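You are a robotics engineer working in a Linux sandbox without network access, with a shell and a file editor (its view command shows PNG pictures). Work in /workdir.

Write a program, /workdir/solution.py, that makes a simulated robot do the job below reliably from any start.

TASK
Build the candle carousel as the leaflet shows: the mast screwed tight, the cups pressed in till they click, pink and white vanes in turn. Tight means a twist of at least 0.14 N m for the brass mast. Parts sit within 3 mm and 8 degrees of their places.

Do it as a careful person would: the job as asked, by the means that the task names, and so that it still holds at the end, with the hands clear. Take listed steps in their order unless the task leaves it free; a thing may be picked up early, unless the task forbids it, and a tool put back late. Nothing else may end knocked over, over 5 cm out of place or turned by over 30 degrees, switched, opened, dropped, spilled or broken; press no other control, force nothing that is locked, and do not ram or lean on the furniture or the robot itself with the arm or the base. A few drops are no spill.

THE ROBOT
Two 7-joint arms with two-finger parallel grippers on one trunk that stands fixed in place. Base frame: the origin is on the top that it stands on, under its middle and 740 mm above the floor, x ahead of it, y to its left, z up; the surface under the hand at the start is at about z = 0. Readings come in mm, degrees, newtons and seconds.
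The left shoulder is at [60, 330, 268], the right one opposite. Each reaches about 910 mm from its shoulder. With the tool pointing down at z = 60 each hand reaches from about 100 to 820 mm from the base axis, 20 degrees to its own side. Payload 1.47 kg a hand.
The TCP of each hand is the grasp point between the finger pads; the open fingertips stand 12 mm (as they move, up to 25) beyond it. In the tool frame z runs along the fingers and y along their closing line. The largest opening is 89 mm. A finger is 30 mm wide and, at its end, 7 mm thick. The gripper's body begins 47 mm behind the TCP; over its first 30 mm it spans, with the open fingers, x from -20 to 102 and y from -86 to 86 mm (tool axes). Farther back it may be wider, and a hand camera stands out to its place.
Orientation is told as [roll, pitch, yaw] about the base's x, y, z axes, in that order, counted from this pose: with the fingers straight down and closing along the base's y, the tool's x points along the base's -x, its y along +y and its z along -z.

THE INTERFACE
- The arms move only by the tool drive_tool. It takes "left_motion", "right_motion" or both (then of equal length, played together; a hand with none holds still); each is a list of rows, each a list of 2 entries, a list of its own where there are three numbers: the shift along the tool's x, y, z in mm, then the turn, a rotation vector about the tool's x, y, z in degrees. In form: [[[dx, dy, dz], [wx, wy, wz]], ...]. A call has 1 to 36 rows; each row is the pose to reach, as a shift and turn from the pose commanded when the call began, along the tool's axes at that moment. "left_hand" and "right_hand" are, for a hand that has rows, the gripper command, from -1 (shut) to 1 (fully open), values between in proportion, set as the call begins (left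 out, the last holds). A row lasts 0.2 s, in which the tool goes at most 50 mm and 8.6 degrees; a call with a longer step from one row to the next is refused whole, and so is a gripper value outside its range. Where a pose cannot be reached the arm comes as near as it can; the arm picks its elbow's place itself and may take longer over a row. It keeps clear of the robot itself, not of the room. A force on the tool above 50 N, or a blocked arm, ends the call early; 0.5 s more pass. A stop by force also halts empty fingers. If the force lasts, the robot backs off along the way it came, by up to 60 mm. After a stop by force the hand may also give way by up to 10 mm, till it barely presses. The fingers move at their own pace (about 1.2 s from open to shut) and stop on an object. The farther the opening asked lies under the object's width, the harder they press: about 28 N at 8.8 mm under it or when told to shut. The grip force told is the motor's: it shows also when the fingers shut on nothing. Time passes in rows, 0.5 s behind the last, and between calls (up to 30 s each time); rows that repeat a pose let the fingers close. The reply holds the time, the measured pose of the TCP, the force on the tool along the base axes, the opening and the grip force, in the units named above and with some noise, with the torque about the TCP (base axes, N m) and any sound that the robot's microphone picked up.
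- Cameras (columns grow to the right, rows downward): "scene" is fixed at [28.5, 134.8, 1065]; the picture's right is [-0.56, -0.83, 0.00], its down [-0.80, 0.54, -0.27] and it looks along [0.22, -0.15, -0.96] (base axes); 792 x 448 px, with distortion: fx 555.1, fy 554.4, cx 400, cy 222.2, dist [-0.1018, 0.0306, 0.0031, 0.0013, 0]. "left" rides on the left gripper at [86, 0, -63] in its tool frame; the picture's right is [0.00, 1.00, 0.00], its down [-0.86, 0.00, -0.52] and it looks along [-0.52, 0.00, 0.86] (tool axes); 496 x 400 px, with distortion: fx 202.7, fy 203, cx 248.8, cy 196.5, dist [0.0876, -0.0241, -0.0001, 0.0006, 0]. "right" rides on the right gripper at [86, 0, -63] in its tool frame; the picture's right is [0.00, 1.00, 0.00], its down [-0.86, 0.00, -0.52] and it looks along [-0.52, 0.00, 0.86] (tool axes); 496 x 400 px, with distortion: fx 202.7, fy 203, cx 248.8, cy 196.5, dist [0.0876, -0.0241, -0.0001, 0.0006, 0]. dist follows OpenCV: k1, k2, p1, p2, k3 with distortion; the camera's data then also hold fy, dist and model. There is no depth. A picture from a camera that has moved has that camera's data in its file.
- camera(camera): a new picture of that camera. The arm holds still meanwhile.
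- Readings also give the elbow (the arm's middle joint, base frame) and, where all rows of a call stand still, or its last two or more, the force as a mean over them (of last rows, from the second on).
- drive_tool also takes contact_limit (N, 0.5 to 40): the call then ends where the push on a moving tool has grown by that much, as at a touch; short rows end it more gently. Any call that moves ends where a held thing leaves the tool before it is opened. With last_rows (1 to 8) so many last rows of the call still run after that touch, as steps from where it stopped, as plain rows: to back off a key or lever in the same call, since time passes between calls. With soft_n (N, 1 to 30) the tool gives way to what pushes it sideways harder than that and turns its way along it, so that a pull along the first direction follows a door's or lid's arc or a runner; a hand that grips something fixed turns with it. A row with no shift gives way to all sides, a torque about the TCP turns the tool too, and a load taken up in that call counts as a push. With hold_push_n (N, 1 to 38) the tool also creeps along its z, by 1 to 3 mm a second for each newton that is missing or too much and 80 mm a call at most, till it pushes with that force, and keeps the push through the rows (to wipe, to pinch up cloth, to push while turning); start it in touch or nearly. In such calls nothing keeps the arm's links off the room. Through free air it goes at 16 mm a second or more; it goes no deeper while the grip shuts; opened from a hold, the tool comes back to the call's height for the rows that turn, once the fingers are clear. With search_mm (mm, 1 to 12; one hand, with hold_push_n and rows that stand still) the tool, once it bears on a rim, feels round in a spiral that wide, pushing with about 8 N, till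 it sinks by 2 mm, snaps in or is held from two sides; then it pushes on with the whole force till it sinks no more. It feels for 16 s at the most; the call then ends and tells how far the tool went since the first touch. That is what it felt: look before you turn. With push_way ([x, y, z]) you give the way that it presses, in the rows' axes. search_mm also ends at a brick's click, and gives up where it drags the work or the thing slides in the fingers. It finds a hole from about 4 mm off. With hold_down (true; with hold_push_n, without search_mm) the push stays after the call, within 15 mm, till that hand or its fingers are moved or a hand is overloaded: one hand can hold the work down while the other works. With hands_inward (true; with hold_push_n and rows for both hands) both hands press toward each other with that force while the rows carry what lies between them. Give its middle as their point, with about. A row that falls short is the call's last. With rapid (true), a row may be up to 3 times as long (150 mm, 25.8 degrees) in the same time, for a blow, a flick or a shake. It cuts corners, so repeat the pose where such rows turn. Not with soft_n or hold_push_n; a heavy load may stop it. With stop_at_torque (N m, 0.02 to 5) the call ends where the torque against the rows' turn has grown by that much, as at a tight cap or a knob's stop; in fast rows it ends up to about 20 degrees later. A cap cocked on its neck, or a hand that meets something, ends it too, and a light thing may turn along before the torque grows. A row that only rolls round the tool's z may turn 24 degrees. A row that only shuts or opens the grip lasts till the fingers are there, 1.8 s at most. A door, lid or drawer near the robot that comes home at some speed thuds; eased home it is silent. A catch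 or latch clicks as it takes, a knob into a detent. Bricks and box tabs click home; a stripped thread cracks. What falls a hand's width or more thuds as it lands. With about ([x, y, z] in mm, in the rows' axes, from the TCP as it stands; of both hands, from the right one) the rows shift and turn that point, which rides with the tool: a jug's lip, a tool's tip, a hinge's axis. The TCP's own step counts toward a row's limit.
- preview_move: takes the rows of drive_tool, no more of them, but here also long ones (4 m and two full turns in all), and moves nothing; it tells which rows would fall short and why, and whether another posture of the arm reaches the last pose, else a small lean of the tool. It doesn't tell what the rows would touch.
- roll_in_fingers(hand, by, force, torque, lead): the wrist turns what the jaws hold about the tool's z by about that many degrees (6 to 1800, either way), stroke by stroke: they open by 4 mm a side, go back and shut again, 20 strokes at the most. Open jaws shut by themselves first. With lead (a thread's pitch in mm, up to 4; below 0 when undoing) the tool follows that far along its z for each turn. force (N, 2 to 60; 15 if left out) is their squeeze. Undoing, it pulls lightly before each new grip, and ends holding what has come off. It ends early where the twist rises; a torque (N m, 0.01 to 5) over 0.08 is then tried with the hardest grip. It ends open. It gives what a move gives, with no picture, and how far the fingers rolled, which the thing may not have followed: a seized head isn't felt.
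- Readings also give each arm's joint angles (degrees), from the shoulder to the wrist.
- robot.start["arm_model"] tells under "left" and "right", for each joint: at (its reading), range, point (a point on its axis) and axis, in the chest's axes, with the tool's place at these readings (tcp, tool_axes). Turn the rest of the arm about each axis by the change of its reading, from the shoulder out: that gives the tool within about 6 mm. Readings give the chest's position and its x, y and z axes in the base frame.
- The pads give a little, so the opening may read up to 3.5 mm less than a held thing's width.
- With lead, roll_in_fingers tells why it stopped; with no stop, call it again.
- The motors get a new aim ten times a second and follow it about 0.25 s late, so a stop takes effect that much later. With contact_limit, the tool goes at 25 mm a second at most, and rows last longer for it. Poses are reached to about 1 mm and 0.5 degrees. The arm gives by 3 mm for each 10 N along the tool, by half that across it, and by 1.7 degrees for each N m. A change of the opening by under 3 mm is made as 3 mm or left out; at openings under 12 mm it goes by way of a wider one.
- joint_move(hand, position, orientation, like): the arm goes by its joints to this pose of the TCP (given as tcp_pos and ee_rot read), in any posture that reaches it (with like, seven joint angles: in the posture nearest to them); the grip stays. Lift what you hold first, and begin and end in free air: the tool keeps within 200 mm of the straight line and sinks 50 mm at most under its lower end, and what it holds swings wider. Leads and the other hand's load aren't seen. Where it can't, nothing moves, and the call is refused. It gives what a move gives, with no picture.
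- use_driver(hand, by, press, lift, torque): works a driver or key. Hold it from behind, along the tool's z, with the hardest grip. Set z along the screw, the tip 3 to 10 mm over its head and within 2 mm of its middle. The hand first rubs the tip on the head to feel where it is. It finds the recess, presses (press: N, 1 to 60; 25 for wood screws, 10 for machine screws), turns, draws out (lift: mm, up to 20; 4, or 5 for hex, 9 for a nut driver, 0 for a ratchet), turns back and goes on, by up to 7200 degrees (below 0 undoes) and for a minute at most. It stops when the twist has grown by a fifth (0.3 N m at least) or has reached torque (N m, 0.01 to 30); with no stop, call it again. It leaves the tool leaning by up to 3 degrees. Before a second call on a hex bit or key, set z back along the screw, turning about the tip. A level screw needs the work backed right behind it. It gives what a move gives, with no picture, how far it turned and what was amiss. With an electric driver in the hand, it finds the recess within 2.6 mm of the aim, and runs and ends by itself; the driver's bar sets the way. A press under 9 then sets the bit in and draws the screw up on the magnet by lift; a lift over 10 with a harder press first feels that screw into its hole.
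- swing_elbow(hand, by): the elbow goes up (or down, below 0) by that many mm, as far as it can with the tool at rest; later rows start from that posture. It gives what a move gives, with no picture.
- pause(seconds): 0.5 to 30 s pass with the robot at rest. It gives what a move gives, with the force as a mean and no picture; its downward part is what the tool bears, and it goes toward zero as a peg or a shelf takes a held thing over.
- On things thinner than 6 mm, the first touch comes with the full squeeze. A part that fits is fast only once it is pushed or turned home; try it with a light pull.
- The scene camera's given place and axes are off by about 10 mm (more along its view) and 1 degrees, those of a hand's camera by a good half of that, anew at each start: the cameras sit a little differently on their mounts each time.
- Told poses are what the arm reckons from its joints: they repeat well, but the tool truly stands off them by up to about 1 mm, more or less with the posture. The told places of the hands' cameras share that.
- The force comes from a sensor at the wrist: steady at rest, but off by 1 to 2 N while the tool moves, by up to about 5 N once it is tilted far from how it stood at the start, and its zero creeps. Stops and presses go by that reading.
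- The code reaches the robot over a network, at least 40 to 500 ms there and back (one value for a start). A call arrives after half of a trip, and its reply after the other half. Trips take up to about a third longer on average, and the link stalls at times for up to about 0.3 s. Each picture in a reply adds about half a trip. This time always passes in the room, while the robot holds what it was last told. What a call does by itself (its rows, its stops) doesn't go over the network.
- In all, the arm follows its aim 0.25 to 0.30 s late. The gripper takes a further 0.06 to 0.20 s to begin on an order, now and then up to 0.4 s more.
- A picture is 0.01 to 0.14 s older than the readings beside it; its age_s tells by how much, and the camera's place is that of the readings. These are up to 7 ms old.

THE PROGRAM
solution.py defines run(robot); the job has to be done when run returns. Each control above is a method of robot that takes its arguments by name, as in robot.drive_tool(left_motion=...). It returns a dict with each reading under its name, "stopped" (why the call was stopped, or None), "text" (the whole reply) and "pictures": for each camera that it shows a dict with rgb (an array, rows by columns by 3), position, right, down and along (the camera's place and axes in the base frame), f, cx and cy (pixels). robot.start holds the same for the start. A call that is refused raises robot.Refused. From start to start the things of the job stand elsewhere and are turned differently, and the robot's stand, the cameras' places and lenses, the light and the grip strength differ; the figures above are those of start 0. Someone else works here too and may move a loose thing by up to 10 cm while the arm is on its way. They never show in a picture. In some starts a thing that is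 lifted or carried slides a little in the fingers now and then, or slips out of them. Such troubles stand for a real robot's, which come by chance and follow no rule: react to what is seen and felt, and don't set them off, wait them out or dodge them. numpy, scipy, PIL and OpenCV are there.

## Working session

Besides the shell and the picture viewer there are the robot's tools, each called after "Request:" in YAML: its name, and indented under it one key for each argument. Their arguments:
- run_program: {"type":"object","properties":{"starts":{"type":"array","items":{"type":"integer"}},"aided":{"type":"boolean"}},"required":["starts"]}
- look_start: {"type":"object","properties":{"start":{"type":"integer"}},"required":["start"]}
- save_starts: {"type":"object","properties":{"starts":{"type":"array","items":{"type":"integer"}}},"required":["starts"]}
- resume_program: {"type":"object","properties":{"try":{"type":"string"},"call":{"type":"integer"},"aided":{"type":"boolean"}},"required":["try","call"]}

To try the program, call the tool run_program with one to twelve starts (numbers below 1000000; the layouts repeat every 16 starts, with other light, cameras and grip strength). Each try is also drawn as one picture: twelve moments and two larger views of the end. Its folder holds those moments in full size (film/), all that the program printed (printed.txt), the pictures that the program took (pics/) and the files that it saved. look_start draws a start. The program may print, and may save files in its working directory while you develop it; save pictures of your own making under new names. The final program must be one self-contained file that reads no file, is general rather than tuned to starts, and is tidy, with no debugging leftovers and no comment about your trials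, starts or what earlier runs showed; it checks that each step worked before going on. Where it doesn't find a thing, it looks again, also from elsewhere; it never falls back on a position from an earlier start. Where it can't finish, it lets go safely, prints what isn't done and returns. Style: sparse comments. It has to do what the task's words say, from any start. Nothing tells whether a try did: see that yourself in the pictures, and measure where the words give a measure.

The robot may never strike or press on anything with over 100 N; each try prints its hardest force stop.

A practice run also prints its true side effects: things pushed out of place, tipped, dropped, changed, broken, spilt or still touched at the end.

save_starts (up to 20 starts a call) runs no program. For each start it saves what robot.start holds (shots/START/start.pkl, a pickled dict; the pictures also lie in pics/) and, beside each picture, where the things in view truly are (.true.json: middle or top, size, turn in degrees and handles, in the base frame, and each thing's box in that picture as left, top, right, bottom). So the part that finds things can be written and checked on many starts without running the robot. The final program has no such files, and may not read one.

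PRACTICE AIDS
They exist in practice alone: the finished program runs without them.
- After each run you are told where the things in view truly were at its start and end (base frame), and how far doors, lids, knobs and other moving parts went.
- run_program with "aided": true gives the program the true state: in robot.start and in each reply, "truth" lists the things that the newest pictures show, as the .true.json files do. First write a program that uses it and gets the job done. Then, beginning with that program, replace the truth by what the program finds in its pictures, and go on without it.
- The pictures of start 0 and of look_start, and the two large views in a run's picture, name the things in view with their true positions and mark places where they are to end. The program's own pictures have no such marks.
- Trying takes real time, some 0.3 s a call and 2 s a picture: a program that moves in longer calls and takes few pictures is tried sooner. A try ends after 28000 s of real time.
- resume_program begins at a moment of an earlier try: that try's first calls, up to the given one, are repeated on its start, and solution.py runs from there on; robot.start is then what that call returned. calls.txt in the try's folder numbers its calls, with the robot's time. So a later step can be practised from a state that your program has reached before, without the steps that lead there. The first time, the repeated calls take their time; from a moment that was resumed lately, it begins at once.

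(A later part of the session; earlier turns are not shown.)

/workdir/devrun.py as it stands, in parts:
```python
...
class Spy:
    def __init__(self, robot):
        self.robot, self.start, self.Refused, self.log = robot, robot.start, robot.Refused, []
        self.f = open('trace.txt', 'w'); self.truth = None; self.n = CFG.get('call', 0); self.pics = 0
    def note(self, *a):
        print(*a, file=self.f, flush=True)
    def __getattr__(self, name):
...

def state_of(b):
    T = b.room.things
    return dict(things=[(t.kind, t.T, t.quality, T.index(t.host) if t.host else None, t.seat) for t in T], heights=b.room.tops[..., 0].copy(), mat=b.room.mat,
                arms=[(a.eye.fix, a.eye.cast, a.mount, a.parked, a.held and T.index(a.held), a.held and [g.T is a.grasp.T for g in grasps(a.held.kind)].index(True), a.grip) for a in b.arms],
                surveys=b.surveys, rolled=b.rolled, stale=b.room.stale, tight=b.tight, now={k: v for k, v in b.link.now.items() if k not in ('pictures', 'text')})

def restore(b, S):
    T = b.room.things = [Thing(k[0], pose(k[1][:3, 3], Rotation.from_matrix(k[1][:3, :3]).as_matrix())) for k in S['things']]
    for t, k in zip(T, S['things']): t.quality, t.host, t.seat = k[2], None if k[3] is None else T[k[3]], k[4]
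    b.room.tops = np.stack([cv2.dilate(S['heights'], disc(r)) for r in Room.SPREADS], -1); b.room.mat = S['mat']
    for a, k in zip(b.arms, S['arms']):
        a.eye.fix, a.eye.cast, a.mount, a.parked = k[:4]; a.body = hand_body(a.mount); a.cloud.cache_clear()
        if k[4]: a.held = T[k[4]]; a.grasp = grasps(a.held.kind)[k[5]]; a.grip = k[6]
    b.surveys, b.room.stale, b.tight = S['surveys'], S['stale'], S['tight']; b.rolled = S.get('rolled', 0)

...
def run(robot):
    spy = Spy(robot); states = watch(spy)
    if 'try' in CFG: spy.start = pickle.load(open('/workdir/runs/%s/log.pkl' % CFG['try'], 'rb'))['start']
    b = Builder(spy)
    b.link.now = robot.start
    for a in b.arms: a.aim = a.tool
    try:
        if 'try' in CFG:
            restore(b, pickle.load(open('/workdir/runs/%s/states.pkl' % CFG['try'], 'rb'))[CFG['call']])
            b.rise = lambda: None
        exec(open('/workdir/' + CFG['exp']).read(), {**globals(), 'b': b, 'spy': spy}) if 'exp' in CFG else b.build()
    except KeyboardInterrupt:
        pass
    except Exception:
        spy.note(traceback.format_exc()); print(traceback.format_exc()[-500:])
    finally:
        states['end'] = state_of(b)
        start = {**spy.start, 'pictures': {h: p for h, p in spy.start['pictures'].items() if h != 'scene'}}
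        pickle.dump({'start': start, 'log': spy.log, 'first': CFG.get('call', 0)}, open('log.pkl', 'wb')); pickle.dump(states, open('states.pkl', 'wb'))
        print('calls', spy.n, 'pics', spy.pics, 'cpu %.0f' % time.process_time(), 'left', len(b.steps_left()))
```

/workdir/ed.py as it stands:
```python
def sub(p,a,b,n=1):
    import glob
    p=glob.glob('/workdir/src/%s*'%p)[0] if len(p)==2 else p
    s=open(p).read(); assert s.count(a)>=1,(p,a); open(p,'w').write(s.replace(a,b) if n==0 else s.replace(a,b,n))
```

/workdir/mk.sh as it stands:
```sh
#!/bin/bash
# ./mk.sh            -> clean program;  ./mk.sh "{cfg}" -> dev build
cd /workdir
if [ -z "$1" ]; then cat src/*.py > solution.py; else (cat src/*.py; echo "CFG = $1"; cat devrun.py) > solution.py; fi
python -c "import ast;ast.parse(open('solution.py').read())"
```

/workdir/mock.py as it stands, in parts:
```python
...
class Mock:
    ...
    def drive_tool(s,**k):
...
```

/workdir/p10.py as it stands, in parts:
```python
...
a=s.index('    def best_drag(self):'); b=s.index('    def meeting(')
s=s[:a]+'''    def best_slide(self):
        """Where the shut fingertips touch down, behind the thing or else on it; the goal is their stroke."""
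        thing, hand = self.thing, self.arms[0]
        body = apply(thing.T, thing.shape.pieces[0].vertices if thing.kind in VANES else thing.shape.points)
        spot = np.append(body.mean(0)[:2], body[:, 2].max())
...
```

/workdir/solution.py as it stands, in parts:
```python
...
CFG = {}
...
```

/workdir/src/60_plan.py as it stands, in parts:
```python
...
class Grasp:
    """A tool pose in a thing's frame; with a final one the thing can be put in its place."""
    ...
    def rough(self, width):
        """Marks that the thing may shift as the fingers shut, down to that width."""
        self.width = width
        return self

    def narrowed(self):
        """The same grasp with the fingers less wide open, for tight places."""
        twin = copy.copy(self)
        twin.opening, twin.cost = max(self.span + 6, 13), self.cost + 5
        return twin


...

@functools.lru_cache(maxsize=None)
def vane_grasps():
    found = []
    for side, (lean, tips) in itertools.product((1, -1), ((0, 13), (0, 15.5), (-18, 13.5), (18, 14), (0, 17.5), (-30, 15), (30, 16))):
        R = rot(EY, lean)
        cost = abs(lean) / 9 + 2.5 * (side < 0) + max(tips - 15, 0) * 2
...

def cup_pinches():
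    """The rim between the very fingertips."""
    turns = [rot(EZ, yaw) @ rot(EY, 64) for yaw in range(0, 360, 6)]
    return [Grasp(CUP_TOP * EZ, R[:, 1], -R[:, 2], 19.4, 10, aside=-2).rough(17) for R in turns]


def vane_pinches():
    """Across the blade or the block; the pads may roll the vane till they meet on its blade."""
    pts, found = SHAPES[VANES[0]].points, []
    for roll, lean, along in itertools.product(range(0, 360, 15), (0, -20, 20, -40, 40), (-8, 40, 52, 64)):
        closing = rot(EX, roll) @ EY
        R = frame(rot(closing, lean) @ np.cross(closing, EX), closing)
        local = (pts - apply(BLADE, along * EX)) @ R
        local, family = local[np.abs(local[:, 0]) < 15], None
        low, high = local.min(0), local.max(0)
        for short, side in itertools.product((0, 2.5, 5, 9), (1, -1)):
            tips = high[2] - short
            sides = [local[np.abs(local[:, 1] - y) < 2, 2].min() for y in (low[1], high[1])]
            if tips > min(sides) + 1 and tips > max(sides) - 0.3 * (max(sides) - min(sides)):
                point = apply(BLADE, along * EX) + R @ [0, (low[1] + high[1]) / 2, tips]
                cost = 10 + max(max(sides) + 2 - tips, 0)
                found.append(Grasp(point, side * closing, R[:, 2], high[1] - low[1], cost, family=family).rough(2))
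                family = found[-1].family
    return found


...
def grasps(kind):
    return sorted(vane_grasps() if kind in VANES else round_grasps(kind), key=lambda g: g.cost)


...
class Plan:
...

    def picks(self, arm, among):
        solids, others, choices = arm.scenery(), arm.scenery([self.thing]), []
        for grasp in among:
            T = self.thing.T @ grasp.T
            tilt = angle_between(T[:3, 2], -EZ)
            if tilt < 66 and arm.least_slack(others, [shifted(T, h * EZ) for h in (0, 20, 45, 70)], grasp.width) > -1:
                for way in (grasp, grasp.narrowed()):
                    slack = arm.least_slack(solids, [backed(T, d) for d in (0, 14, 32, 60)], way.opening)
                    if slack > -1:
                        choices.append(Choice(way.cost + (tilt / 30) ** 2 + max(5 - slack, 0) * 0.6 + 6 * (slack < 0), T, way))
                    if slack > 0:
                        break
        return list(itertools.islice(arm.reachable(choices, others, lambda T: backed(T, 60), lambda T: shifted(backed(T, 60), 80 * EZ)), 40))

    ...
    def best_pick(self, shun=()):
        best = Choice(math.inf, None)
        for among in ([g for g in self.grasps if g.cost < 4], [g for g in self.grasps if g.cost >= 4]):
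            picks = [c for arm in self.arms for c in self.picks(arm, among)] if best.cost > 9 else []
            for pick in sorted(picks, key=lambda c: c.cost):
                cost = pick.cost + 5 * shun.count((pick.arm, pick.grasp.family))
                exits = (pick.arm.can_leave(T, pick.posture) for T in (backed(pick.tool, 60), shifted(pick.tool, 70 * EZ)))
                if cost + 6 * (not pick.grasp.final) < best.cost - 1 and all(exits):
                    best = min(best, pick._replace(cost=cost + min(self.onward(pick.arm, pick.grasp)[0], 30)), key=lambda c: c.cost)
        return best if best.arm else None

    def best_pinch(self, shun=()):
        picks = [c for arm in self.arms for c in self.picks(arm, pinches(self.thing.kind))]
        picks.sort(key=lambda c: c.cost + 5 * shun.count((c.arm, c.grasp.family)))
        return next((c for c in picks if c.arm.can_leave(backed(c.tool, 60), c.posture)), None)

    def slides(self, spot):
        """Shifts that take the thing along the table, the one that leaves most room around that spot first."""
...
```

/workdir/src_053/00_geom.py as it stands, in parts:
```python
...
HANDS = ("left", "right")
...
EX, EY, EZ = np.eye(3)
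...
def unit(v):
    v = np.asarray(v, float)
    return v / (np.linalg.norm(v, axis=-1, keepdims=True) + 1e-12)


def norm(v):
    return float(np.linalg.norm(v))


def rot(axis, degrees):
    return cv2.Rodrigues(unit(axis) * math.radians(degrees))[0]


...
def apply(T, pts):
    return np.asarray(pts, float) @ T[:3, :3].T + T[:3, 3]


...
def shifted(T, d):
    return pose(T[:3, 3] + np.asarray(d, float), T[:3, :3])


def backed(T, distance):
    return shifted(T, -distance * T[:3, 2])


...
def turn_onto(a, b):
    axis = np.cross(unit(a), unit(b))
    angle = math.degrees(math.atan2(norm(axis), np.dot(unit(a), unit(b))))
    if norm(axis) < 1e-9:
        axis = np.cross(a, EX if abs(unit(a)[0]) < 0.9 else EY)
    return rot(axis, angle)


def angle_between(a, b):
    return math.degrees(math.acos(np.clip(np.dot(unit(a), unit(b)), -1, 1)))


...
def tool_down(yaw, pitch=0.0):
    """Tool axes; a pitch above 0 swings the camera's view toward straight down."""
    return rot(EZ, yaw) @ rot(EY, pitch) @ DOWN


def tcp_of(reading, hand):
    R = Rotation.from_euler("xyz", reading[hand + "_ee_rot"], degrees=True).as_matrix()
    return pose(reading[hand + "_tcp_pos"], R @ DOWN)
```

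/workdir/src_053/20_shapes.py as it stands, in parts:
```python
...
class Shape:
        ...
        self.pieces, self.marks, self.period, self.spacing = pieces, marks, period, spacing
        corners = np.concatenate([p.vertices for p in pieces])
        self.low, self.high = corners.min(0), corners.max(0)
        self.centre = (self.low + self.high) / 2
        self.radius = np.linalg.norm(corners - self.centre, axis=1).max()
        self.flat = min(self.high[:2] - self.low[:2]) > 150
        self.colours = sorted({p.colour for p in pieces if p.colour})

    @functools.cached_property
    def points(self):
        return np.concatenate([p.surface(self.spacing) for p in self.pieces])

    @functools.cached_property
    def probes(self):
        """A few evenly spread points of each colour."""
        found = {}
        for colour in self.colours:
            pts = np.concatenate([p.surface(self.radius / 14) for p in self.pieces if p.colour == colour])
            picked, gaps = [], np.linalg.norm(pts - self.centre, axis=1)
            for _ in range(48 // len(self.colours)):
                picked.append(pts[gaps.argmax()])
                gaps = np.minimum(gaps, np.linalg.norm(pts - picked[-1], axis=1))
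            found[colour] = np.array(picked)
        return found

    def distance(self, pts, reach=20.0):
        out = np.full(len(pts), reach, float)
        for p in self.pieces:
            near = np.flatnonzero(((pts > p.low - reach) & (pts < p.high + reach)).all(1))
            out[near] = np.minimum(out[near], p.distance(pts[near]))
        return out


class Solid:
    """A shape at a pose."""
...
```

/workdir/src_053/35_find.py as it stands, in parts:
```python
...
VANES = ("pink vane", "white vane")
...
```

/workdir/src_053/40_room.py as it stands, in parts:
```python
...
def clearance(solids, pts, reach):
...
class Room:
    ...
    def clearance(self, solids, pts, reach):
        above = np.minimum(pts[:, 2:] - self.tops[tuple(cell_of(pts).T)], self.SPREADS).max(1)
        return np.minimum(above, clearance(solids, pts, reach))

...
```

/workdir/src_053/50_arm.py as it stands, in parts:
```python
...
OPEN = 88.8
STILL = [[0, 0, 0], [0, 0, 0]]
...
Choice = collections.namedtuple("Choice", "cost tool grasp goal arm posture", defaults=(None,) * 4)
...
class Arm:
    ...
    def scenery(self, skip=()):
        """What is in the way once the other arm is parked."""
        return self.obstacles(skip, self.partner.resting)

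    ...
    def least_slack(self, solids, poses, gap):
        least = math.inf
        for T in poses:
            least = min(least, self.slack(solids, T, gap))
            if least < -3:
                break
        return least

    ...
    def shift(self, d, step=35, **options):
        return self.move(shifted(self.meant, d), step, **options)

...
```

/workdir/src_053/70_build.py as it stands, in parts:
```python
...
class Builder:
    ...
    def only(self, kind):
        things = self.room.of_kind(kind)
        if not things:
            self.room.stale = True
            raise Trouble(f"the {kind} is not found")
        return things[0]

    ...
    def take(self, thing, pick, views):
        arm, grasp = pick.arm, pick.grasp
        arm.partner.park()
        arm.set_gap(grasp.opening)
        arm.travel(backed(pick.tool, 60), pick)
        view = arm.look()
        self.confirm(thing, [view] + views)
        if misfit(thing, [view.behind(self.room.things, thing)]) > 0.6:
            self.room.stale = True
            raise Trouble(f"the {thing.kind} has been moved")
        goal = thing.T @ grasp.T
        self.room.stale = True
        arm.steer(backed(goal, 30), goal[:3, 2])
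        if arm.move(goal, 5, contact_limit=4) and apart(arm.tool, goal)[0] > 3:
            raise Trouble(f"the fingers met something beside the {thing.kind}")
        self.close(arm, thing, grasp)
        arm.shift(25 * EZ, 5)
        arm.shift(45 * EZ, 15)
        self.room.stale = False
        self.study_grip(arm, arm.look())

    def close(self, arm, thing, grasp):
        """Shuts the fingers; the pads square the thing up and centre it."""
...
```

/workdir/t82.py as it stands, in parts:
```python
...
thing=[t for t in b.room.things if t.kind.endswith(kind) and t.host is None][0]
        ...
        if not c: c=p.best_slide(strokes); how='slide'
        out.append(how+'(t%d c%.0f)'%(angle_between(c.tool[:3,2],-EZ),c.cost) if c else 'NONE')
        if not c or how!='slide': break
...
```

```bash
cd /workdir && cat src/00_geom.py | sed -n 1,125p; sed -n 296,303p src/70_build.py; sed -n 120,140p devrun.py
```

```text
"""Builds the candle carousel with two arms, guided by the hand cameras."""
import collections
import contextlib
import copy
import functools
import itertools
import math

import cv2
import numpy as np
from numpy.linalg import inv
from scipy import ndimage
from scipy.spatial import ConvexHull
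from scipy.spatial.transform import Rotation

HANDS = ("left", "right")
DOWN = np.diag([-1.0, 1.0, -1.0])
EX, EY, EZ = np.eye(3)


# ---------------------------------------------------------------- geometry

def unit(v):
    v = np.asarray(v, float)
    return v / (np.linalg.norm(v, axis=-1, keepdims=True) + 1e-12)


def norm(v):
    return float(np.linalg.norm(v))


def rot(axis, degrees):
    return cv2.Rodrigues(unit(axis) * math.radians(degrees))[0]


def rotvec(R):
    return Rotation.from_matrix(R).as_rotvec(degrees=True)


def pose(p=(0, 0, 0), R=None):
    T = np.eye(4)
    T[:3, 3] = p
    if R is not None:
        T[:3, :3] = R
    return T


def apply(T, pts):
    return np.asarray(pts, float) @ T[:3, :3].T + T[:3, 3]


def nudge(x):
    """Pose from a shift (mm) and a rotation vector (degrees)."""
    return pose(x[:3], cv2.Rodrigues(np.radians(np.asarray(x[3:6], float)))[0])


def shifted(T, d):
    return pose(T[:3, 3] + np.asarray(d, float), T[:3, :3])


def backed(T, distance):
    return shifted(T, -distance * T[:3, 2])


def raised(T, height):
    return shifted(T, EZ * max(height - T[2, 3], 0))


def levelled(T):
    return pose(T[:3, 3], rot(EZ, bearing(T[:3, 0])))


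def apart(A, B):
    return norm(A[:3, 3] - B[:3, 3]), norm(rotvec(A[:3, :3].T @ B[:3, :3]))


def blend(A, B, s):
    w = np.radians(rotvec(A[:3, :3].T @ B[:3, :3]))
    return pose(A[:3, 3] + s * (B[:3, 3] - A[:3, 3]), A[:3, :3] @ cv2.Rodrigues(w * s)[0])


def line(A, B, step, turn):
    distance, angle = apart(A, B)
    count = int(max(distance / step, angle / turn)) + 1
    return [blend(A, B, k / count) for k in range(1, count + 1)]


def frame(z, y):
    z = unit(z)
    y = unit(np.asarray(y, float) - np.dot(y, z) * z)
    return np.column_stack([np.cross(y, z), y, z])


def turn_onto(a, b):
    axis = np.cross(unit(a), unit(b))
    angle = math.degrees(math.atan2(norm(axis), np.dot(unit(a), unit(b))))
    if norm(axis) < 1e-9:
        axis = np.cross(a, EX if abs(unit(a)[0]) < 0.9 else EY)
    return rot(axis, angle)


def angle_between(a, b):
    return math.degrees(math.acos(np.clip(np.dot(unit(a), unit(b)), -1, 1)))


def heading(degrees):
    return np.array([math.cos(math.radians(degrees)), math.sin(math.radians(degrees)), 0.0])


def bearing(v):
    return math.degrees(math.atan2(v[1], v[0]))


def wrap(a, period=360.0):
    return (a + period / 2) % period - period / 2


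def tool_down(yaw, pitch=0.0):
    """Tool axes; a pitch above 0 swings the camera's view toward straight down."""
    return rot(EZ, yaw) @ rot(EY, pitch) @ DOWN


def tcp_of(reading, hand):
    R = Rotation.from_euler("xyz", reading[hand + "_ee_rot"], degrees=True).as_matrix()
    return pose(reading[hand + "_tcp_pos"], R @ DOWN)
        taker.move(backed(thing.T @ second.T, 50), 20)
        seen = thing.in_hand()
        fit([seen], [giver.look(), taker.look()], reaches=(8, 5, 3, 2))
        if seen.quality > 0.3 and apart(seen.T, thing.T)[0] < 8:
            thing.T, giver.grip = seen.T, inv(seen.T) @ giver.tool
        goal = thing.T @ second.T
        taker.steer(backed(goal, 25), goal[:3, 2])
        if taker.move(goal, 5, contact_limit=4) and apart(taker.tool, goal)[0] > 3:
    except KeyboardInterrupt:
        pass
    except Exception:
        spy.note(traceback.format_exc()); print(traceback.format_exc()[-500:])
    finally:
        states['end'] = state_of(b)
        start = {**spy.start, 'pictures': {h: p for h, p in spy.start['pictures'].items() if h != 'scene'}}
        pickle.dump({'start': start, 'log': spy.log, 'first': CFG.get('call', 0)}, open('log.pkl', 'wb')); pickle.dump(states, open('states.pkl', 'wb'))
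        print('calls', spy.n, 'pics', spy.pics, 'cpu %.0f' % time.process_time(), 'left', len(b.steps_left()))
```

```bash
cd /workdir && grep -n "def close(" -A 14 src/70_build.py; grep -n "turn_onto" src/*.py
```

```text
278:    def close(self, arm, thing, grasp):
279-        """Shuts the fingers; the pads square the thing up and centre it."""
280-        arm.drive([STILL] * 3, 0)
281-        if not grasp.width - min(3.5, 0.6 * grasp.width) < arm.gap < grasp.span + 3:
282-            raise Trouble(f"the fingers did not close on the {thing.kind}")
283-        off = inv(thing.T @ grasp.T) @ arm.tool
284-        arm.held, arm.grasp = thing, grasp
285-        arm.grip = grasp.T @ pose(off[:3, 3] * [1, 0, 1], rot(EY, rotvec(off[:3, :3])[1]))
286-        thing.T = arm.tool @ inv(arm.grip)
287-
288-    def pass_over(self, giver, plan, second):
289-        taker, thing = giver.partner, giver.held
290-        give, take = plan.meeting(giver, second)
291-        taker.park()
292-        giver.travel(give.tool, give)
src/00_geom.py:94:def turn_onto(a, b):
```

```bash
cd /workdir && python - <<'E'
from ed import sub
sub('00','''def turn_onto(a, b):
    axis = np.cross(unit(a), unit(b))
    angle = math.degrees(math.atan2(norm(axis), np.dot(unit(a), unit(b))))
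    if norm(axis) < 1e-9:
        axis = np.cross(a, EX if abs(unit(a)[0]) < 0.9 else EY)
    return rot(axis, angle)


''','')
sub('60','''def vane_pinches():''','''def low_pinches(thing, heights, width):
    """Across the axis at one of these heights, with the corners of the pads just over the ground."""
    pts, found = thing.shape.points, []
    ground = apply(thing.T, pts)[:, 2].min() + 2
    for height, yaw, pitch in itertools.product(heights, range(0, 360, 10), (-35, -20, 20, 35, 50, 62)):
        R = thing.T[:3, :3].T @ tool_down(yaw, pitch)
        point = height * EZ + 2.5 * R[:, 2]
        aside = np.sign(pitch) * min((apply(thing.T, point)[2] - ground) / math.sin(math.radians(abs(pitch))) - 15, 8)
        x, y, z = ((pts - point) @ R).T
        y = y[(np.abs(x + aside) < 15) & (z < 0)]
        if abs(aside) < 12.5 and np.ptp(y) < 2 * thing.shape.high[0] + 9:
            found.append(Grasp(point + R[:, 1] * (y.min() + y.max()) / 2, R[:, 1], R[:, 2], np.ptp(y), 12, aside=aside).rough(width))
    return found


@functools.lru_cache(maxsize=None)
def vane_pinches():''')
sub('60','''@functools.lru_cache(maxsize=None)
def pinches(kind):
    """Rough grasps that only serve to carry a thing out of a tight place."""
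    return vane_pinches() if kind in VANES else cup_pinches() if kind == "cup" else []
''','''def pinches(thing):
    """Rough grasps that only serve to carry a thing out of a tight place."""
    if thing.kind == "cup":
        return rim_pinches() + low_pinches(thing, (12, 20), 9.4)
    if thing.kind == "candle":
        return low_pinches(thing, (6, 13, 22, 44, 52, 59), 13)
    return vane_pinches() if thing.kind in VANES else []
''')
sub('60','def cup_pinches():\n    """The rim between','def rim_pinches():\n    """A cup\'s rim between')
sub('60','pinches(self.thing.kind))]','pinches(self.thing))]')
sub('60','''    def picks(self, arm, among):
        solids, others, choices = arm.scenery(), arm.scenery([self.thing]), []
        for grasp in among:
            T = self.thing.T @ grasp.T
            tilt = angle_between(T[:3, 2], -EZ)
            if tilt < 66 and arm.least_slack(others, [shifted(T, h * EZ) for h in (0, 20, 45, 70)], grasp.width) > -1:
                for way in (grasp, grasp.narrowed()):
                    slack = arm.least_slack(solids, [backed(T, d) for d in (0, 14, 32, 60)], way.opening)
                    if slack > -1:
                        choices.append(Choice(way.cost + (tilt / 30) ** 2 + max(5 - slack, 0) * 0.6 + 6 * (slack < 0), T, way))
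                    if slack > 0:
                        break
''','''    @functools.cached_property
    def drags(self):
        """Shifts along the ground after which no mounted part hangs over the thing."""
        def lifts(d):
            return all(clearance(mounted, pts + d + h * EZ, 5).min() > -0.5 for h in range(14, 75, 6))
        mounted = [t for t in self.arms[0].room.things if t.host]
        pts = apply(self.thing.T, self.thing.shape.points)
        return [] if lifts(0) else list(filter(lifts, self.slides(self.thing.centre)))

    def picks(self, arm, among):
        """Ways to take the thing; the goal of each is the drag that comes before the lift."""
        def leaves(d):
            return arm.least_slack(others, [shifted(T, d + h * EZ) for h in (0, 20, 45, 70)] + [shifted(T, d / 2)], grasp.width) > -1
        solids, others, choices = arm.scenery(), arm.scenery([self.thing]), []
        for grasp in among:
            T = self.thing.T @ grasp.T
            tilt = angle_between(T[:3, 2], -EZ)
            drags = sorted(self.drags, key=lambda d: np.dot(unit(d), T[:3, 2]))[:4] or [0 * EZ]
            for drag in itertools.islice(filter(leaves, drags), int(tilt < 66)):
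                for way in (grasp, grasp.narrowed()):
                    slack = arm.least_slack(solids, [backed(T, d) for d in (0, 14, 32, 60)], way.opening)
                    if slack > -1:
                        choices.append(Choice(way.cost + (tilt / 30) ** 2 + max(5 - slack, 0) * 0.6 + 6 * (slack < 0), T, way, drag))
                    if slack > 0:
                        break
''')
sub('60','shifted(pick.tool, 70 * EZ)))','shifted(pick.tool, pick.goal + 70 * EZ)))')
sub('70','''        self.close(arm, thing, grasp)
        arm.shift(25 * EZ, 5)''','''        self.close(arm, thing, grasp)
        if pick.goal.any():
            arm.shift(pick.goal + 2 * EZ, 3, contact_limit=6)
        arm.shift(25 * EZ, 5)''')
E
sed -i "s/out.append(how+'(t%d c%.0f)'%(angle_between(c.tool\[:3,2\],-EZ),c.cost)/out.append(how+'(t%d c%.0f d%.0f)'%(angle_between(c.tool[:3,2],-EZ),c.cost,norm(c.goal))/" t82.py
(timeout 570 python t82.py 053_start33 cup 1 12 48 > /tmp/a.txt 2>&1 &) ; timeout 570 python t82.py 053_start33 candle 1 12 48; sleep 5; cat /tmp/a.txt
```

```text
541 [90]
r34 t90 NONE 25s
r46 t90 pinch(t20 c14 d55) 18s
r34 t90 pinch(t34 c16 d55) 10s
r34 t90 NONE 16s
r27 t90 NONE 15s
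r46 t90 pinch(t61 c20 d55) 12s
r43 t90 slide(t0 c-1 d30)r61 pick(t42 c25 d0) 32s
r39 t90 slide(t20 c2 d55)r61 slide(t0 c-1 d30)r75 pinch(t20 c15 d0) 34s
r20 t90 pinch(t49 c30 d55) 12s
r40 t90 slide(t20 c-0 d30)r58 pick(t42 c26 d0) 38s
r29 t90 pinch(t34 c21 d55) 16s
r31 t90 slide(t20 c2 d55)r63 pick(t42 c19 d0) 35s
365 [110, 49, 180, 0]
r34 t0 pick(t36 c39 d30) 8s
r28 t0 pick(t36 c38 d55) 12s
r31 t0 pick(t36 c38 d55) 12s
r35 t0 pick(t36 c37 d30) 15s
r28 t49 NONE 45s
r27 t179 NONE 42s
r24 t49 NONE 37s
r36 t179 pinch(t20 c13 d55) 16s
r34 t179 pinch(t20 c15 d55) 16s
r42 t0 pick(t25 c37 d0) 11s
r42 t109 pick(t21 c20 d55) 1s
r43 t49 pick(t38 c37 d0) 4s
```

```bash
cd /workdir && python - <<'E'
s=open('devrun.py').read()
s=s.replace("""            return r
        return call
""","""            arm = self.b.arms[HANDS.index(h)] if getattr(self, 'b', None) else None
            if arm and arm.held and not arm.partner.held and CFG.get('drops') and name in ('drive_tool', 'joint_move') and not r.get('stopped') \\
                    and not any(k in kw for k in ('hold_push_n', h + '_hand')) and r[h + '_finger_gap'] > 1 and self.busy == 0 and self.drops < CFG.get('maxdrops', 6) \\
                    and arm.held.kind.split()[-1] in CFG.get('dropkinds', 'mast deck cup candle hub vane') and self.rng.random() < CFG['drops']:
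                self.drops += 1; self.busy = 1
                base = self.b.only('base'); at = (tcp_of(r, h) @ inv(arm.grip)); c = apply(at, arm.held.shape.centre)
                self.note('@@ DROP', arm.held.kind, 'at', c, 'r%.0f' % norm((c - base.centre)[:2]))
                self.drive_tool(**{h + '_motion': [STILL] * 3, h + '_hand': min(1, 2 * (r[h + '_finger_gap'] + 12) / OPEN - 1)})
                r = self.drive_tool(**{h + '_motion': [STILL] * 3, h + '_hand': -1}); self.busy = 0
            return r
        return call
""")
s=s.replace("self.pics = 0\n","self.pics = 0\n        self.drops = self.busy = 0; self.rng = np.random.default_rng(int(abs(sum(robot.start['right_tcp_pos'])) * 10) + int(robot.start['pictures']['left']['rgb'].sum()) % 1000 if 'left' in (robot.start.get('pictures') or {}) else 1)\n",1)
s=s.replace("    b = Builder(spy)\n","    b = spy.b = Builder(spy)\n")
s=s.replace("a.held and [g.T is a.grasp.T for g in grasps(a.held.kind)].index(True), a.grip)","a.held and grasp_state(a), a.grip)")
s=s.replace("def state_of(b):","""def grasp_state(a):
    known = [g.T is a.grasp.T for g in grasps(a.held.kind)]
    return known.index(True) if True in known else {k: v for k, v in a.grasp.__dict__.items() if k != 'family'}

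def grasp_from(kind, s):
    if not isinstance(s, dict): return grasps(kind)[s]
    g = copy.copy(grasps(kind)[0]); g.__dict__.update(s); return g

def state_of(b):""")
s=s.replace("a.grasp = grasps(a.held.kind)[k[5]]","a.grasp = grasp_from(a.held.kind, k[5])")
open('devrun.py','w').write(s)
E
./mk.sh "{'drops':0.013,'cap':2600}"
```

```text
(no output)
```

Request:
run_program:
  starts: [34,35,36,37]
  aided: true

```text
start 34: the program ran to its end; ended at 3037 s after 1566 calls; force stops 0; side effects: none; picture: runs/054_start34/film.png
truly, at the start (base frame, mm): carousel base middle [383.0, 442.0, 17.0], turned -9.0 degrees; toadstool deck middle [445.0, 754.0, 28.0], turned -87.0 degrees; red chime candle middle [342.0, 770.0, 39.0], turned -87.0 degrees; red chime candle middle [345.0, 730.0, 39.0], turned -87.0 degrees; red chime candle middle [347.0, 690.0, 39.0], turned -87.0 degrees; red chime candle middle [349.0, 651.0, 39.0], turned -87.0 degrees; rotor hub middle [195.0, 199.0, 34.0], turned 134.0 degrees; pink vane middle [199.0, 338.0, 8.0], turned -134.0 degrees; white vane middle [183.0, 534.0, 12.0], turned 162.0 degrees; pink vane middle [558.0, 118.0, 9.0], turned -123.0 degrees; white vane middle [407.0, 38.0, 15.0], turned -160.0 degrees; pink vane middle [520.0, 335.0, 8.0], turned 100.0 degrees; white vane middle [532.0, 83.0, 21.0], turned -55.0 degrees; brass mast middle [456.0, 666.0, 92.0], turned -87.0 degrees; brass candle cup middle [88.0, 635.0, 13.0], turned -96.0 degrees; brass candle cup middle [124.0, 479.0, 13.0], turned 172.0 degrees
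truly, at the end (base frame, mm): carousel base middle [386.0, 445.0, 17.0], turned -33.0 degrees; toadstool deck middle [386.0, 445.0, 68.0], turned -170.0 degrees; red chime candle middle [398.0, 388.0, 62.0], turned 23.0 degrees; red chime candle middle [373.0, 502.0, 62.0], turned -175.0 degrees; red chime candle middle [443.0, 457.0, 62.0], turned 100.0 degrees; red chime candle middle [329.0, 433.0, 62.0], turned 119.0 degrees; rotor hub middle [387.0, 445.0, 192.0], turned -150.0 degrees; pink vane middle [387.0, 505.0, 204.0], turned 90.0 degrees; white vane middle [388.0, 384.0, 203.0], turned -90.0 degrees; pink vane middle [335.0, 414.0, 205.0], turned -150.0 degrees; white vane middle [439.0, 476.0, 201.0], turned 30.0 degrees; pink vane middle [439.0, 414.0, 201.0], turned -33.0 degrees; white vane middle [335.0, 475.0, 205.0], turned 150.0 degrees; brass candle cup middle [329.0, 433.0, 26.0], turned -46.0 degrees; brass candle cup middle [398.0, 388.0, 26.0], turned 28.0 degrees; brass candle cup middle [443.0, 457.0, 26.0], turned 117.0 degrees
Setback: the mast left the fingers.
Setback: the cup left the fingers.
Setback: the pink vane has to be taken afresh.
Setback: the pink vane left the fingers.
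Setback: the white vane left the fingers.
Setback: the white vane left the fingers.
Setback: the pink vane has to be taken afresh.
The carousel is built.
calls 1566 pics 305 cpu 428 left 0

start 35: the program ran to its end; ended at 2385 s after 1199 calls; force stops 0; side effects: none; picture: runs/054_start35/film.png
truly, at the start (base frame, mm): carousel base middle [413.0, 22.0, 17.0], turned -175.0 degrees; toadstool deck middle [436.0, 292.0, 28.0], turned -92.0 degrees; red chime candle middle [335.0, 317.0, 39.0], turned -92.0 degrees; red chime candle middle [334.0, 277.0, 39.0], turned -92.0 degrees; red chime candle middle [333.0, 237.0, 39.0], turned -92.0 degrees; red chime candle middle [331.0, 197.0, 39.0], turned -92.0 degrees; rotor hub middle [553.0, -287.0, 34.0], turned 104.0 degrees; pink vane middle [416.0, -275.0, 24.0], turned -169.0 degrees; white vane middle [598.0, -212.0, 8.0], turned -21.0 degrees; pink vane middle [244.0, -320.0, 16.0], turned -134.0 degrees; white vane middle [213.0, -95.0, 12.0], turned -144.0 degrees; pink vane middle [331.0, -201.0, 20.0], turned 52.0 degrees; white vane middle [333.0, -344.0, 8.0], turned -128.0 degrees; brass mast middle [440.0, 204.0, 92.0], turned -92.0 degrees; brass candle cup middle [291.0, 405.0, 13.0], turned 56.0 degrees; brass candle cup middle [225.0, -6.0, 13.0], turned -47.0 degrees
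truly, at the end (base frame, mm): carousel base middle [414.0, 22.0, 17.0], turned -176.0 degrees; toadstool deck middle [414.0, 22.0, 68.0], turned -161.0 degrees; red chime candle middle [452.0, 65.0, 62.0], turned 29.0 degrees; red chime candle middle [370.0, 60.0, 62.0], turned 7.0 degrees; red chime candle middle [376.0, -22.0, 62.0], turned -132.0 degrees; red chime candle middle [458.0, -16.0, 62.0], turned 12.0 degrees; rotor hub middle [413.0, 22.0, 192.0], turned 37.0 degrees; pink vane middle [365.0, -14.0, 203.0], turned -144.0 degrees; white vane middle [462.0, 58.0, 203.0], turned 37.0 degrees; pink vane middle [407.0, 82.0, 203.0], turned 96.0 degrees; white vane middle [358.0, 46.0, 203.0], turned 157.0 degrees; pink vane middle [469.0, -2.0, 203.0], turned -23.0 degrees; white vane middle [420.0, -38.0, 203.0], turned -84.0 degrees; brass mast middle [414.0, 22.0, 102.0], turned 144.0 degrees; brass candle cup middle [451.0, 66.0, 26.0], turned -54.0 degrees; brass candle cup middle [457.0, -16.0, 26.0], turned -72.0 degrees
Setback: the candle left the fingers.
Setback: the pink vane left the fingers.
Setback: the fingers met something beside the white vane.
The carousel is built.
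calls 1199 pics 229 cpu 206 left 0

start 36: the program ran to its end; ended at 611 s after 335 calls; force stops 0; side effects: none; picture: runs/054_start36/film.png
truly, at the start (base frame, mm): carousel base middle [357.0, -55.0, 17.0], turned -90.0 degrees; toadstool deck middle [272.0, 320.0, 16.0], turned -57.0 degrees; red chime candle middle [331.0, 237.0, 39.0], turned -90.0 degrees; red chime candle middle [331.0, 197.0, 39.0], turned -90.0 degrees; red chime candle middle [331.0, 157.0, 39.0], turned -90.0 degrees; red chime candle middle [331.0, 117.0, 39.0], turned -90.0 degrees; rotor hub middle [298.0, -306.0, 46.0], turned 75.0 degrees; pink vane middle [478.0, -332.0, 16.0], turned 92.0 degrees; white vane middle [483.0, -71.0, 8.0], turned 86.0 degrees; pink vane middle [342.0, -201.0, 22.0], turned 49.0 degrees; white vane middle [470.0, -255.0, 15.0], turned -32.0 degrees; pink vane middle [241.0, -461.0, 12.0], turned 177.0 degrees; white vane middle [241.0, -132.0, 15.0], turned 6.0 degrees; brass mast middle [439.0, 127.0, 92.0], turned -90.0 degrees; brass candle cup middle [225.0, 33.0, 13.0], turned 110.0 degrees; brass candle cup middle [189.0, -117.0, 13.0], turned -2.0 degrees
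truly, at the end (base frame, mm): carousel base middle [173.0, 113.0, 31.0], turned -47.0 degrees; red chime candle middle [331.0, 157.0, 39.0], turned -90.0 degrees; red chime candle middle [331.0, 117.0, 39.0], turned -90.0 degrees; rotor hub middle [298.0, -306.0, 46.0], turned 75.0 degrees; pink vane middle [478.0, -332.0, 16.0], turned 92.0 degrees; white vane middle [483.0, -71.0, 8.0], turned 86.0 degrees; pink vane middle [342.0, -201.0, 22.0], turned 49.0 degrees; white vane middle [470.0, -255.0, 15.0], turned -32.0 degrees; pink vane middle [241.0, -461.0, 12.0], turned 177.0 degrees; white vane middle [241.0, -132.0, 15.0], turned 6.0 degrees; brass mast middle [167.0, 132.0, 119.0], turned -97.0 degrees; brass candle cup middle [224.0, 35.0, 13.0], turned 110.0 degrees; brass candle cup middle [190.0, -112.0, 12.0], turned -15.0 degrees; brass candle cup middle [128.0, 50.0, 13.0], turned 86.0 degrees; brass candle cup middle [90.0, 175.0, 12.0], turned 133.0 degrees; gold votive tin middle [357.0, -618.0, 17.0], turned -90.0 degrees
Setback: the carousel is not where it was.
Setback: the carousel is not where it was.
Setback: the carousel is not where it was.
Setback: the carousel is not where it was.
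Setback: the carousel is not where it was.
Setback: the carousel is not where it was.
Setback: no mast is found where it can be taken.
Not done: mount a mast, tighten the mast, mount a deck, mount a cup, mount a cup, mount a cup, mount a cup, mount a candle, mount a candle, mount a candle, mount a candle, mount a hub, mount a pink vane, mount a pink vane, mount a pink vane, mount a white vane, mount a white vane, mount a white vane, look the carousel over.
calls 335 pics 86 cpu 111 left 19

start 37: the program ran to its end; ended at 2494 s after 1313 calls; force stops 0; side effects: none; picture: runs/054_start37/film.png
truly, at the start (base frame, mm): carousel base middle [357.0, 45.0, 17.0], turned -90.0 degrees; toadstool deck middle [452.0, 319.0, 28.0], turned -91.0 degrees; red chime candle middle [350.0, 342.0, 39.0], turned -91.0 degrees; red chime candle middle [350.0, 302.0, 39.0], turned -91.0 degrees; red chime candle middle [349.0, 262.0, 39.0], turned -91.0 degrees; red chime candle middle [349.0, 222.0, 39.0], turned -91.0 degrees; rotor hub middle [300.0, -313.0, 46.0], turned 96.0 degrees; pink vane middle [498.0, -173.0, 31.0], turned -93.0 degrees; white vane middle [313.0, -103.0, 14.0], turned 166.0 degrees; pink vane middle [528.0, -379.0, 12.0], turned -72.0 degrees; pink vane middle [506.0, -37.0, 8.0], turned 38.0 degrees; white vane middle [578.0, -304.0, 8.0], turned 17.0 degrees; brass mast middle [457.0, 231.0, 92.0], turned -91.0 degrees; brass candle cup middle [208.0, 105.0, 13.0], turned -72.0 degrees; brass candle cup middle [224.0, -59.0, 13.0], turned 83.0 degrees; brass candle cup middle [178.0, 210.0, 13.0], turned -165.0 degrees
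truly, at the end (base frame, mm): carousel base middle [356.0, 45.0, 17.0], turned -110.0 degrees; toadstool deck middle [355.0, 45.0, 68.0], turned -20.0 degrees; red chime candle middle [409.0, 69.0, 62.0], turned -43.0 degrees; red chime candle middle [303.0, 21.0, 62.0], turned -163.0 degrees; red chime candle middle [331.0, 98.0, 62.0], turned 79.0 degrees; red chime candle middle [380.0, -8.0, 62.0], turned -94.0 degrees; rotor hub middle [356.0, 45.0, 192.0], turned -8.0 degrees; pink vane middle [393.0, 93.0, 203.0], turned 52.0 degrees; white vane middle [333.0, 101.0, 204.0], turned 112.0 degrees; pink vane middle [296.0, 53.0, 203.0], turned 172.0 degrees; white vane middle [319.0, -3.0, 203.0], turned -128.0 degrees; pink vane middle [379.0, -11.0, 203.0], turned -68.0 degrees; white vane middle [416.0, 36.0, 203.0], turned -8.0 degrees; brass mast middle [356.0, 45.0, 102.0], turned -154.0 degrees; brass candle cup middle [380.0, -8.0, 26.0], turned -57.0 degrees; brass candle cup middle [408.0, 69.0, 26.0], turned -22.0 degrees
Setback: the deck left the fingers.
Setback: the candle left the fingers.
Setback: the right arm was stopped: stopped in row 3 (right hand): the held thing left the tool; the commanded pose is now the measured one.
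Setback: the hub left the fingers.
Setback: the pink vane left the fingers.
Setback: the pink vane left the fingers.
The carousel is built.
calls 1313 pics 246 cpu 241 left 0
```

```bash
cd /workdir && cat tr.sh && grep -n -E "^(>>|====|!!|@@|   [a-z])" runs/054_start36/trace.txt | cut -c1-170 | head -70
```

```text
#!/bin/bash
# ./tr.sh RUN s|a|e from to [width] : s = summary, e = events only, a = all calls (between call numbers)
f=$(ls -d runs/$1*| head -1)/trace.txt
awk -v a=${3:-0} -v b=${4:-99999} '/^# /{n=$2} n>=a&&n<=b{ if ($0 ~ /^# /) print; else print n": "$0}' $f | 
case $2 in
 s) grep -v "^#" | grep -v "best_pick\|>> recover\|found";;
 e) grep "TROUBLE\|>> take\|>> pass\|>> lay\|>> survey\|False\|Trace\|Error\|found" | sed -E 's/@\[[^]]*\]//; s/ q\[.*//; s/grasp\(//; s/ z\[.*\]\)//';;
 a) grep -v " cam \|best_pick" | sed -E 's/ drive / /; s/\((left|right) hand\)//; s/TOUCH.*/TOUCH/';;
esac | sed -E 's/  +/ /g; s/\[ /[/g; s/ \]/]/g' | cut -c1-${5:-150}
3:==== step at call 2 mount a mast cpu 1
4:>> survey
49:   found base:0.89 vane:0.82 cand:0.83 hub:0.88 mast:0.82 deck:0.73 cup:0.72 cup:0.69 cup:0.66 cup:0.65 cand:0.72 cand:0.71 cand:0.70 cand:0.65 pink:0.87 pink:0.86 pin
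50:   best_pick mast@[439.1 127.4  92. ] t0 y2 q0.82 choice(0.5 left grasp(w8 z[-0. -0. -1.] y[ 1. -0.  0.]) tilt0 q[ 28   0   0 134   0  46 120])
59:   track mast@[439.6 127.3  92. ] t0 y2 q0.82 True TRUE [-0.6 -0.3 -0. ] t0 y-90
60:   best_pick mast@[439.6 127.3  92. ] t0 y2 q0.82 choice(0.5 left grasp(w8 z[-0. -0. -1.] y[ 1. -0.  0.]) tilt0 q[ 28   0   0 133   0  46 120])
61:>> take mast@[439.6 127.3  92. ] t0 y2 q0.82 choice(0.5 left grasp(w8 z[-0. -0. -1.] y[ 1. -0.  0.]) tilt0 q[ 28   0   0 133   0  46 120]) 
65:   track mast@[439.6 127.2  92. ] t0 y2 q0.83 True TRUE [-0.6 -0.2 -0. ] t0 y-90
74:   grip [ 0.1 -0.1  0. ] [0. 0. 0.] chg 0.3/0.0 q0.72 TRUE [0.2 0.2 0.4] t0 y-90
75:>> put left choice(0.0 left  tilt0 q[ 52   9   0 121   0  50 112])
78:   grip [ 0.1 -0.5  0.8] [ 0.  0. -0.] chg 0.8/0.0 q0.76 TRUE [-0.8 -0.2 -0.3] t0 y-122
79:   track base@[357.7 -55.2  17.5] t0 y135 q0.93 True TRUE [-0.7  0.2 -0.5] t0 y-90
82:   grip [ 0.1 -0.6  1.4] [0. 0. 0.] chg 0.6/0.0 q0.78 TRUE [-0.4 -0.5 -0.7] t0 y-122
83:   track base@[357.6 -55.2  17.5] t0 y135 q0.94 True TRUE [-0.6  0.2 -0.5] t0 y-90
85:@@ DROP mast at [357.8 -55.1 125.9] r0
91:   grip [ -0.6  -0.7 -11.3] [0. 0. 0.] chg 0.7/0.0 q0.73 TRUE [-1.2 -0.6 -6.8] t0 y-125
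92:   track base@[357.4 -54.9  17.5] t0 y135 q0.93 True TRUE [-0.4  0.9 -0.5] t0 y-90
100:   sink mast aim [0. 0.] at [ 1.1  0.8 10.3] miss cam [-0.  1.]
104:   grip [ -0.6  -0.7 -14.4] [0. 0. 0.] chg 3.1/0.0 q0.70 TRUE [-0.9 -0.7 -2.8] t1 y-133
105:   track base@[357.4 -54.9  17.5] t0 y135 q0.93 False TRUE [-1.4 -1.1 17.5] t1 y-90
112:   track base@[357.4 -54.9  17.5] t0 y135 q0.93 False 
113:!! TROUBLE in put the carousel is not where it was
114:>> recover
115:==== step at call 91 mount a mast cpu 32
116:>> put left choice(0.0 left  tilt0 q[ 52   8   0 120   0  53 112])
120:   grip [ -0.6  -0.6 -13.6] [ 0.  0. -0.] chg 0.8/0.0 q0.70 TRUE [-1.3 -1.1 -3.9] t1 y-134
121:   track base@[357.4 -54.9  17.5] t0 y135 q0.93 False 
128:   track base@[357.4 -54.9  17.5] t0 y135 q0.93 False 
129:!! TROUBLE in put the carousel is not where it was
130:>> recover
131:==== step at call 100 mount a mast cpu 34
132:>> put left choice(0.0 left  tilt0 q[ 52   8   0 120   0  53 112])
136:   grip [ -0.6  -0.5 -13.6] [0. 0. 0.] chg 0.1/0.0 q0.70 TRUE [-1.8 -1.3 -4. ] t0 y-135
137:   track base@[357.4 -54.9  17.5] t0 y135 q0.93 False 
144:   track base@[357.4 -54.9  17.5] t0 y135 q0.93 False 
145:!! TROUBLE in put the carousel is not where it was
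146:>> recover
147:>> lay_down left
157:==== step at call 118 mount a mast cpu 36
158:>> survey
207:   track base@[357.4 -54.9  17.5] t0 y135 q0.93 False 
208:   in_place mast [-0. -0.  0.] [-0. -0. -0.] True
209:   in_place mast [-0. -0.  0.] [-0. -0. -0.] True
210:   in_place deck [-0.  0.  0.] [-0. -0. -0.] True
211:   in_place deck [0. 0. 0.] [-0. -0.  0.] True
212:   in_place deck [-0.  0.  0.] [-0. -0. -0.] True
213:   in_place deck [-0. -0.  0.] [-0.  0.  0.] True
214:   in_place deck [0. 0. 0.] [-0.  0.  0.] True
215:   in_place deck [ 0. -0.  0.] [0. 0. 0.] True
216:   in_place deck [-0.  0.  0.] [ 0.  0. -0.] True
217:   in_place deck [ 0.  0. -0.] [ 0. -0.  0.] True
218:   in_place deck [-0.  0.  0.] [-0. -0. -0.] True
219:   in_place hub [2.6 4.  0.3] [ 0.   0.  -3.4] False
220:   in_place hub [ 1.  -3.3  2. ] [-5.8 -4.6  3.5] True
221:   in_place hub [ 0.1 -1.6  0.4] [ 0.  -0.   0.4] True
222:   in_place hub [ 0.1 -1.6  0.4] [ 0.  -0.   0.4] True
282:   found base:0.93 vane:0.74 cand:0.91 hub:0.90 mast:0.81 deck:0.70 cup:0.70 cup:0.68 cand:0.73 cand:0.71 cand:0.61 cand:0.56 pink:0.88 pink:0.87 pink:0.78 whit:0.90 
283:   best_pick mast@[257.2 -49.3 122. ] t16 y-6 q0.81 choice(1.5 left grasp(w8 z[-0. -0. -1.] y[ 0.7 -0.7  0. ]) tilt16 q[ 56   7   0 119  12  67  90])
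297:   track mast@[256.7 -49.2 121.5] t16 y-6 q0.76 True TRUE [-0.7  0.2  0.5] t16 y-15
298:   best_pick mast@[256.7 -49.2 121.5] t16 y-6 q0.76 choice(1.5 left grasp(w8 z[-0. -0. -1.] y[ 0.7 -0.7  0. ]) tilt16 q[ 56   7   0 119  11  67  90])
299:>> take mast@[256.7 -49.2 121.5] t16 y-6 q0.76 choice(1.5 left grasp(w8 z[-0. -0. -1.] y[ 0.7 -0.7  0. ]) tilt16 q[ 56   7   0 119  11  67  90]) 
305:   track mast@[256.9 -49.4 122.5] t16 y-6 q0.48 True TRUE [ 5.1 -4.6 -1.5] t15 y-19
314:   grip [ 2.8 -1.  -9.9] [ 0.  -4.2 -0. ] chg 7.1/4.2 q0.81 TRUE [3.1 1.8 6. ] t13 y-18
315:>> put left choice(0.0 left  tilt4 q[ 52  11   0 115   1  58   6])
318:   grip [  2.8  -0.  -10.3] [ 0.  -4.2 -0. ] chg 1.1/0.0 q0.83 TRUE [ 2.3 -1.7  7. ] t1 y-102
319:   track base@[357.4 -54.9  17.5] t0 y135 q0.93 False 
326:   track base@[357.4 -54.9  17.5] t0 y135 q0.93 False 
327:!! TROUBLE in put the carousel is not where it was
328:>> recover
329:==== step at call 259 mount a mast cpu 89
```

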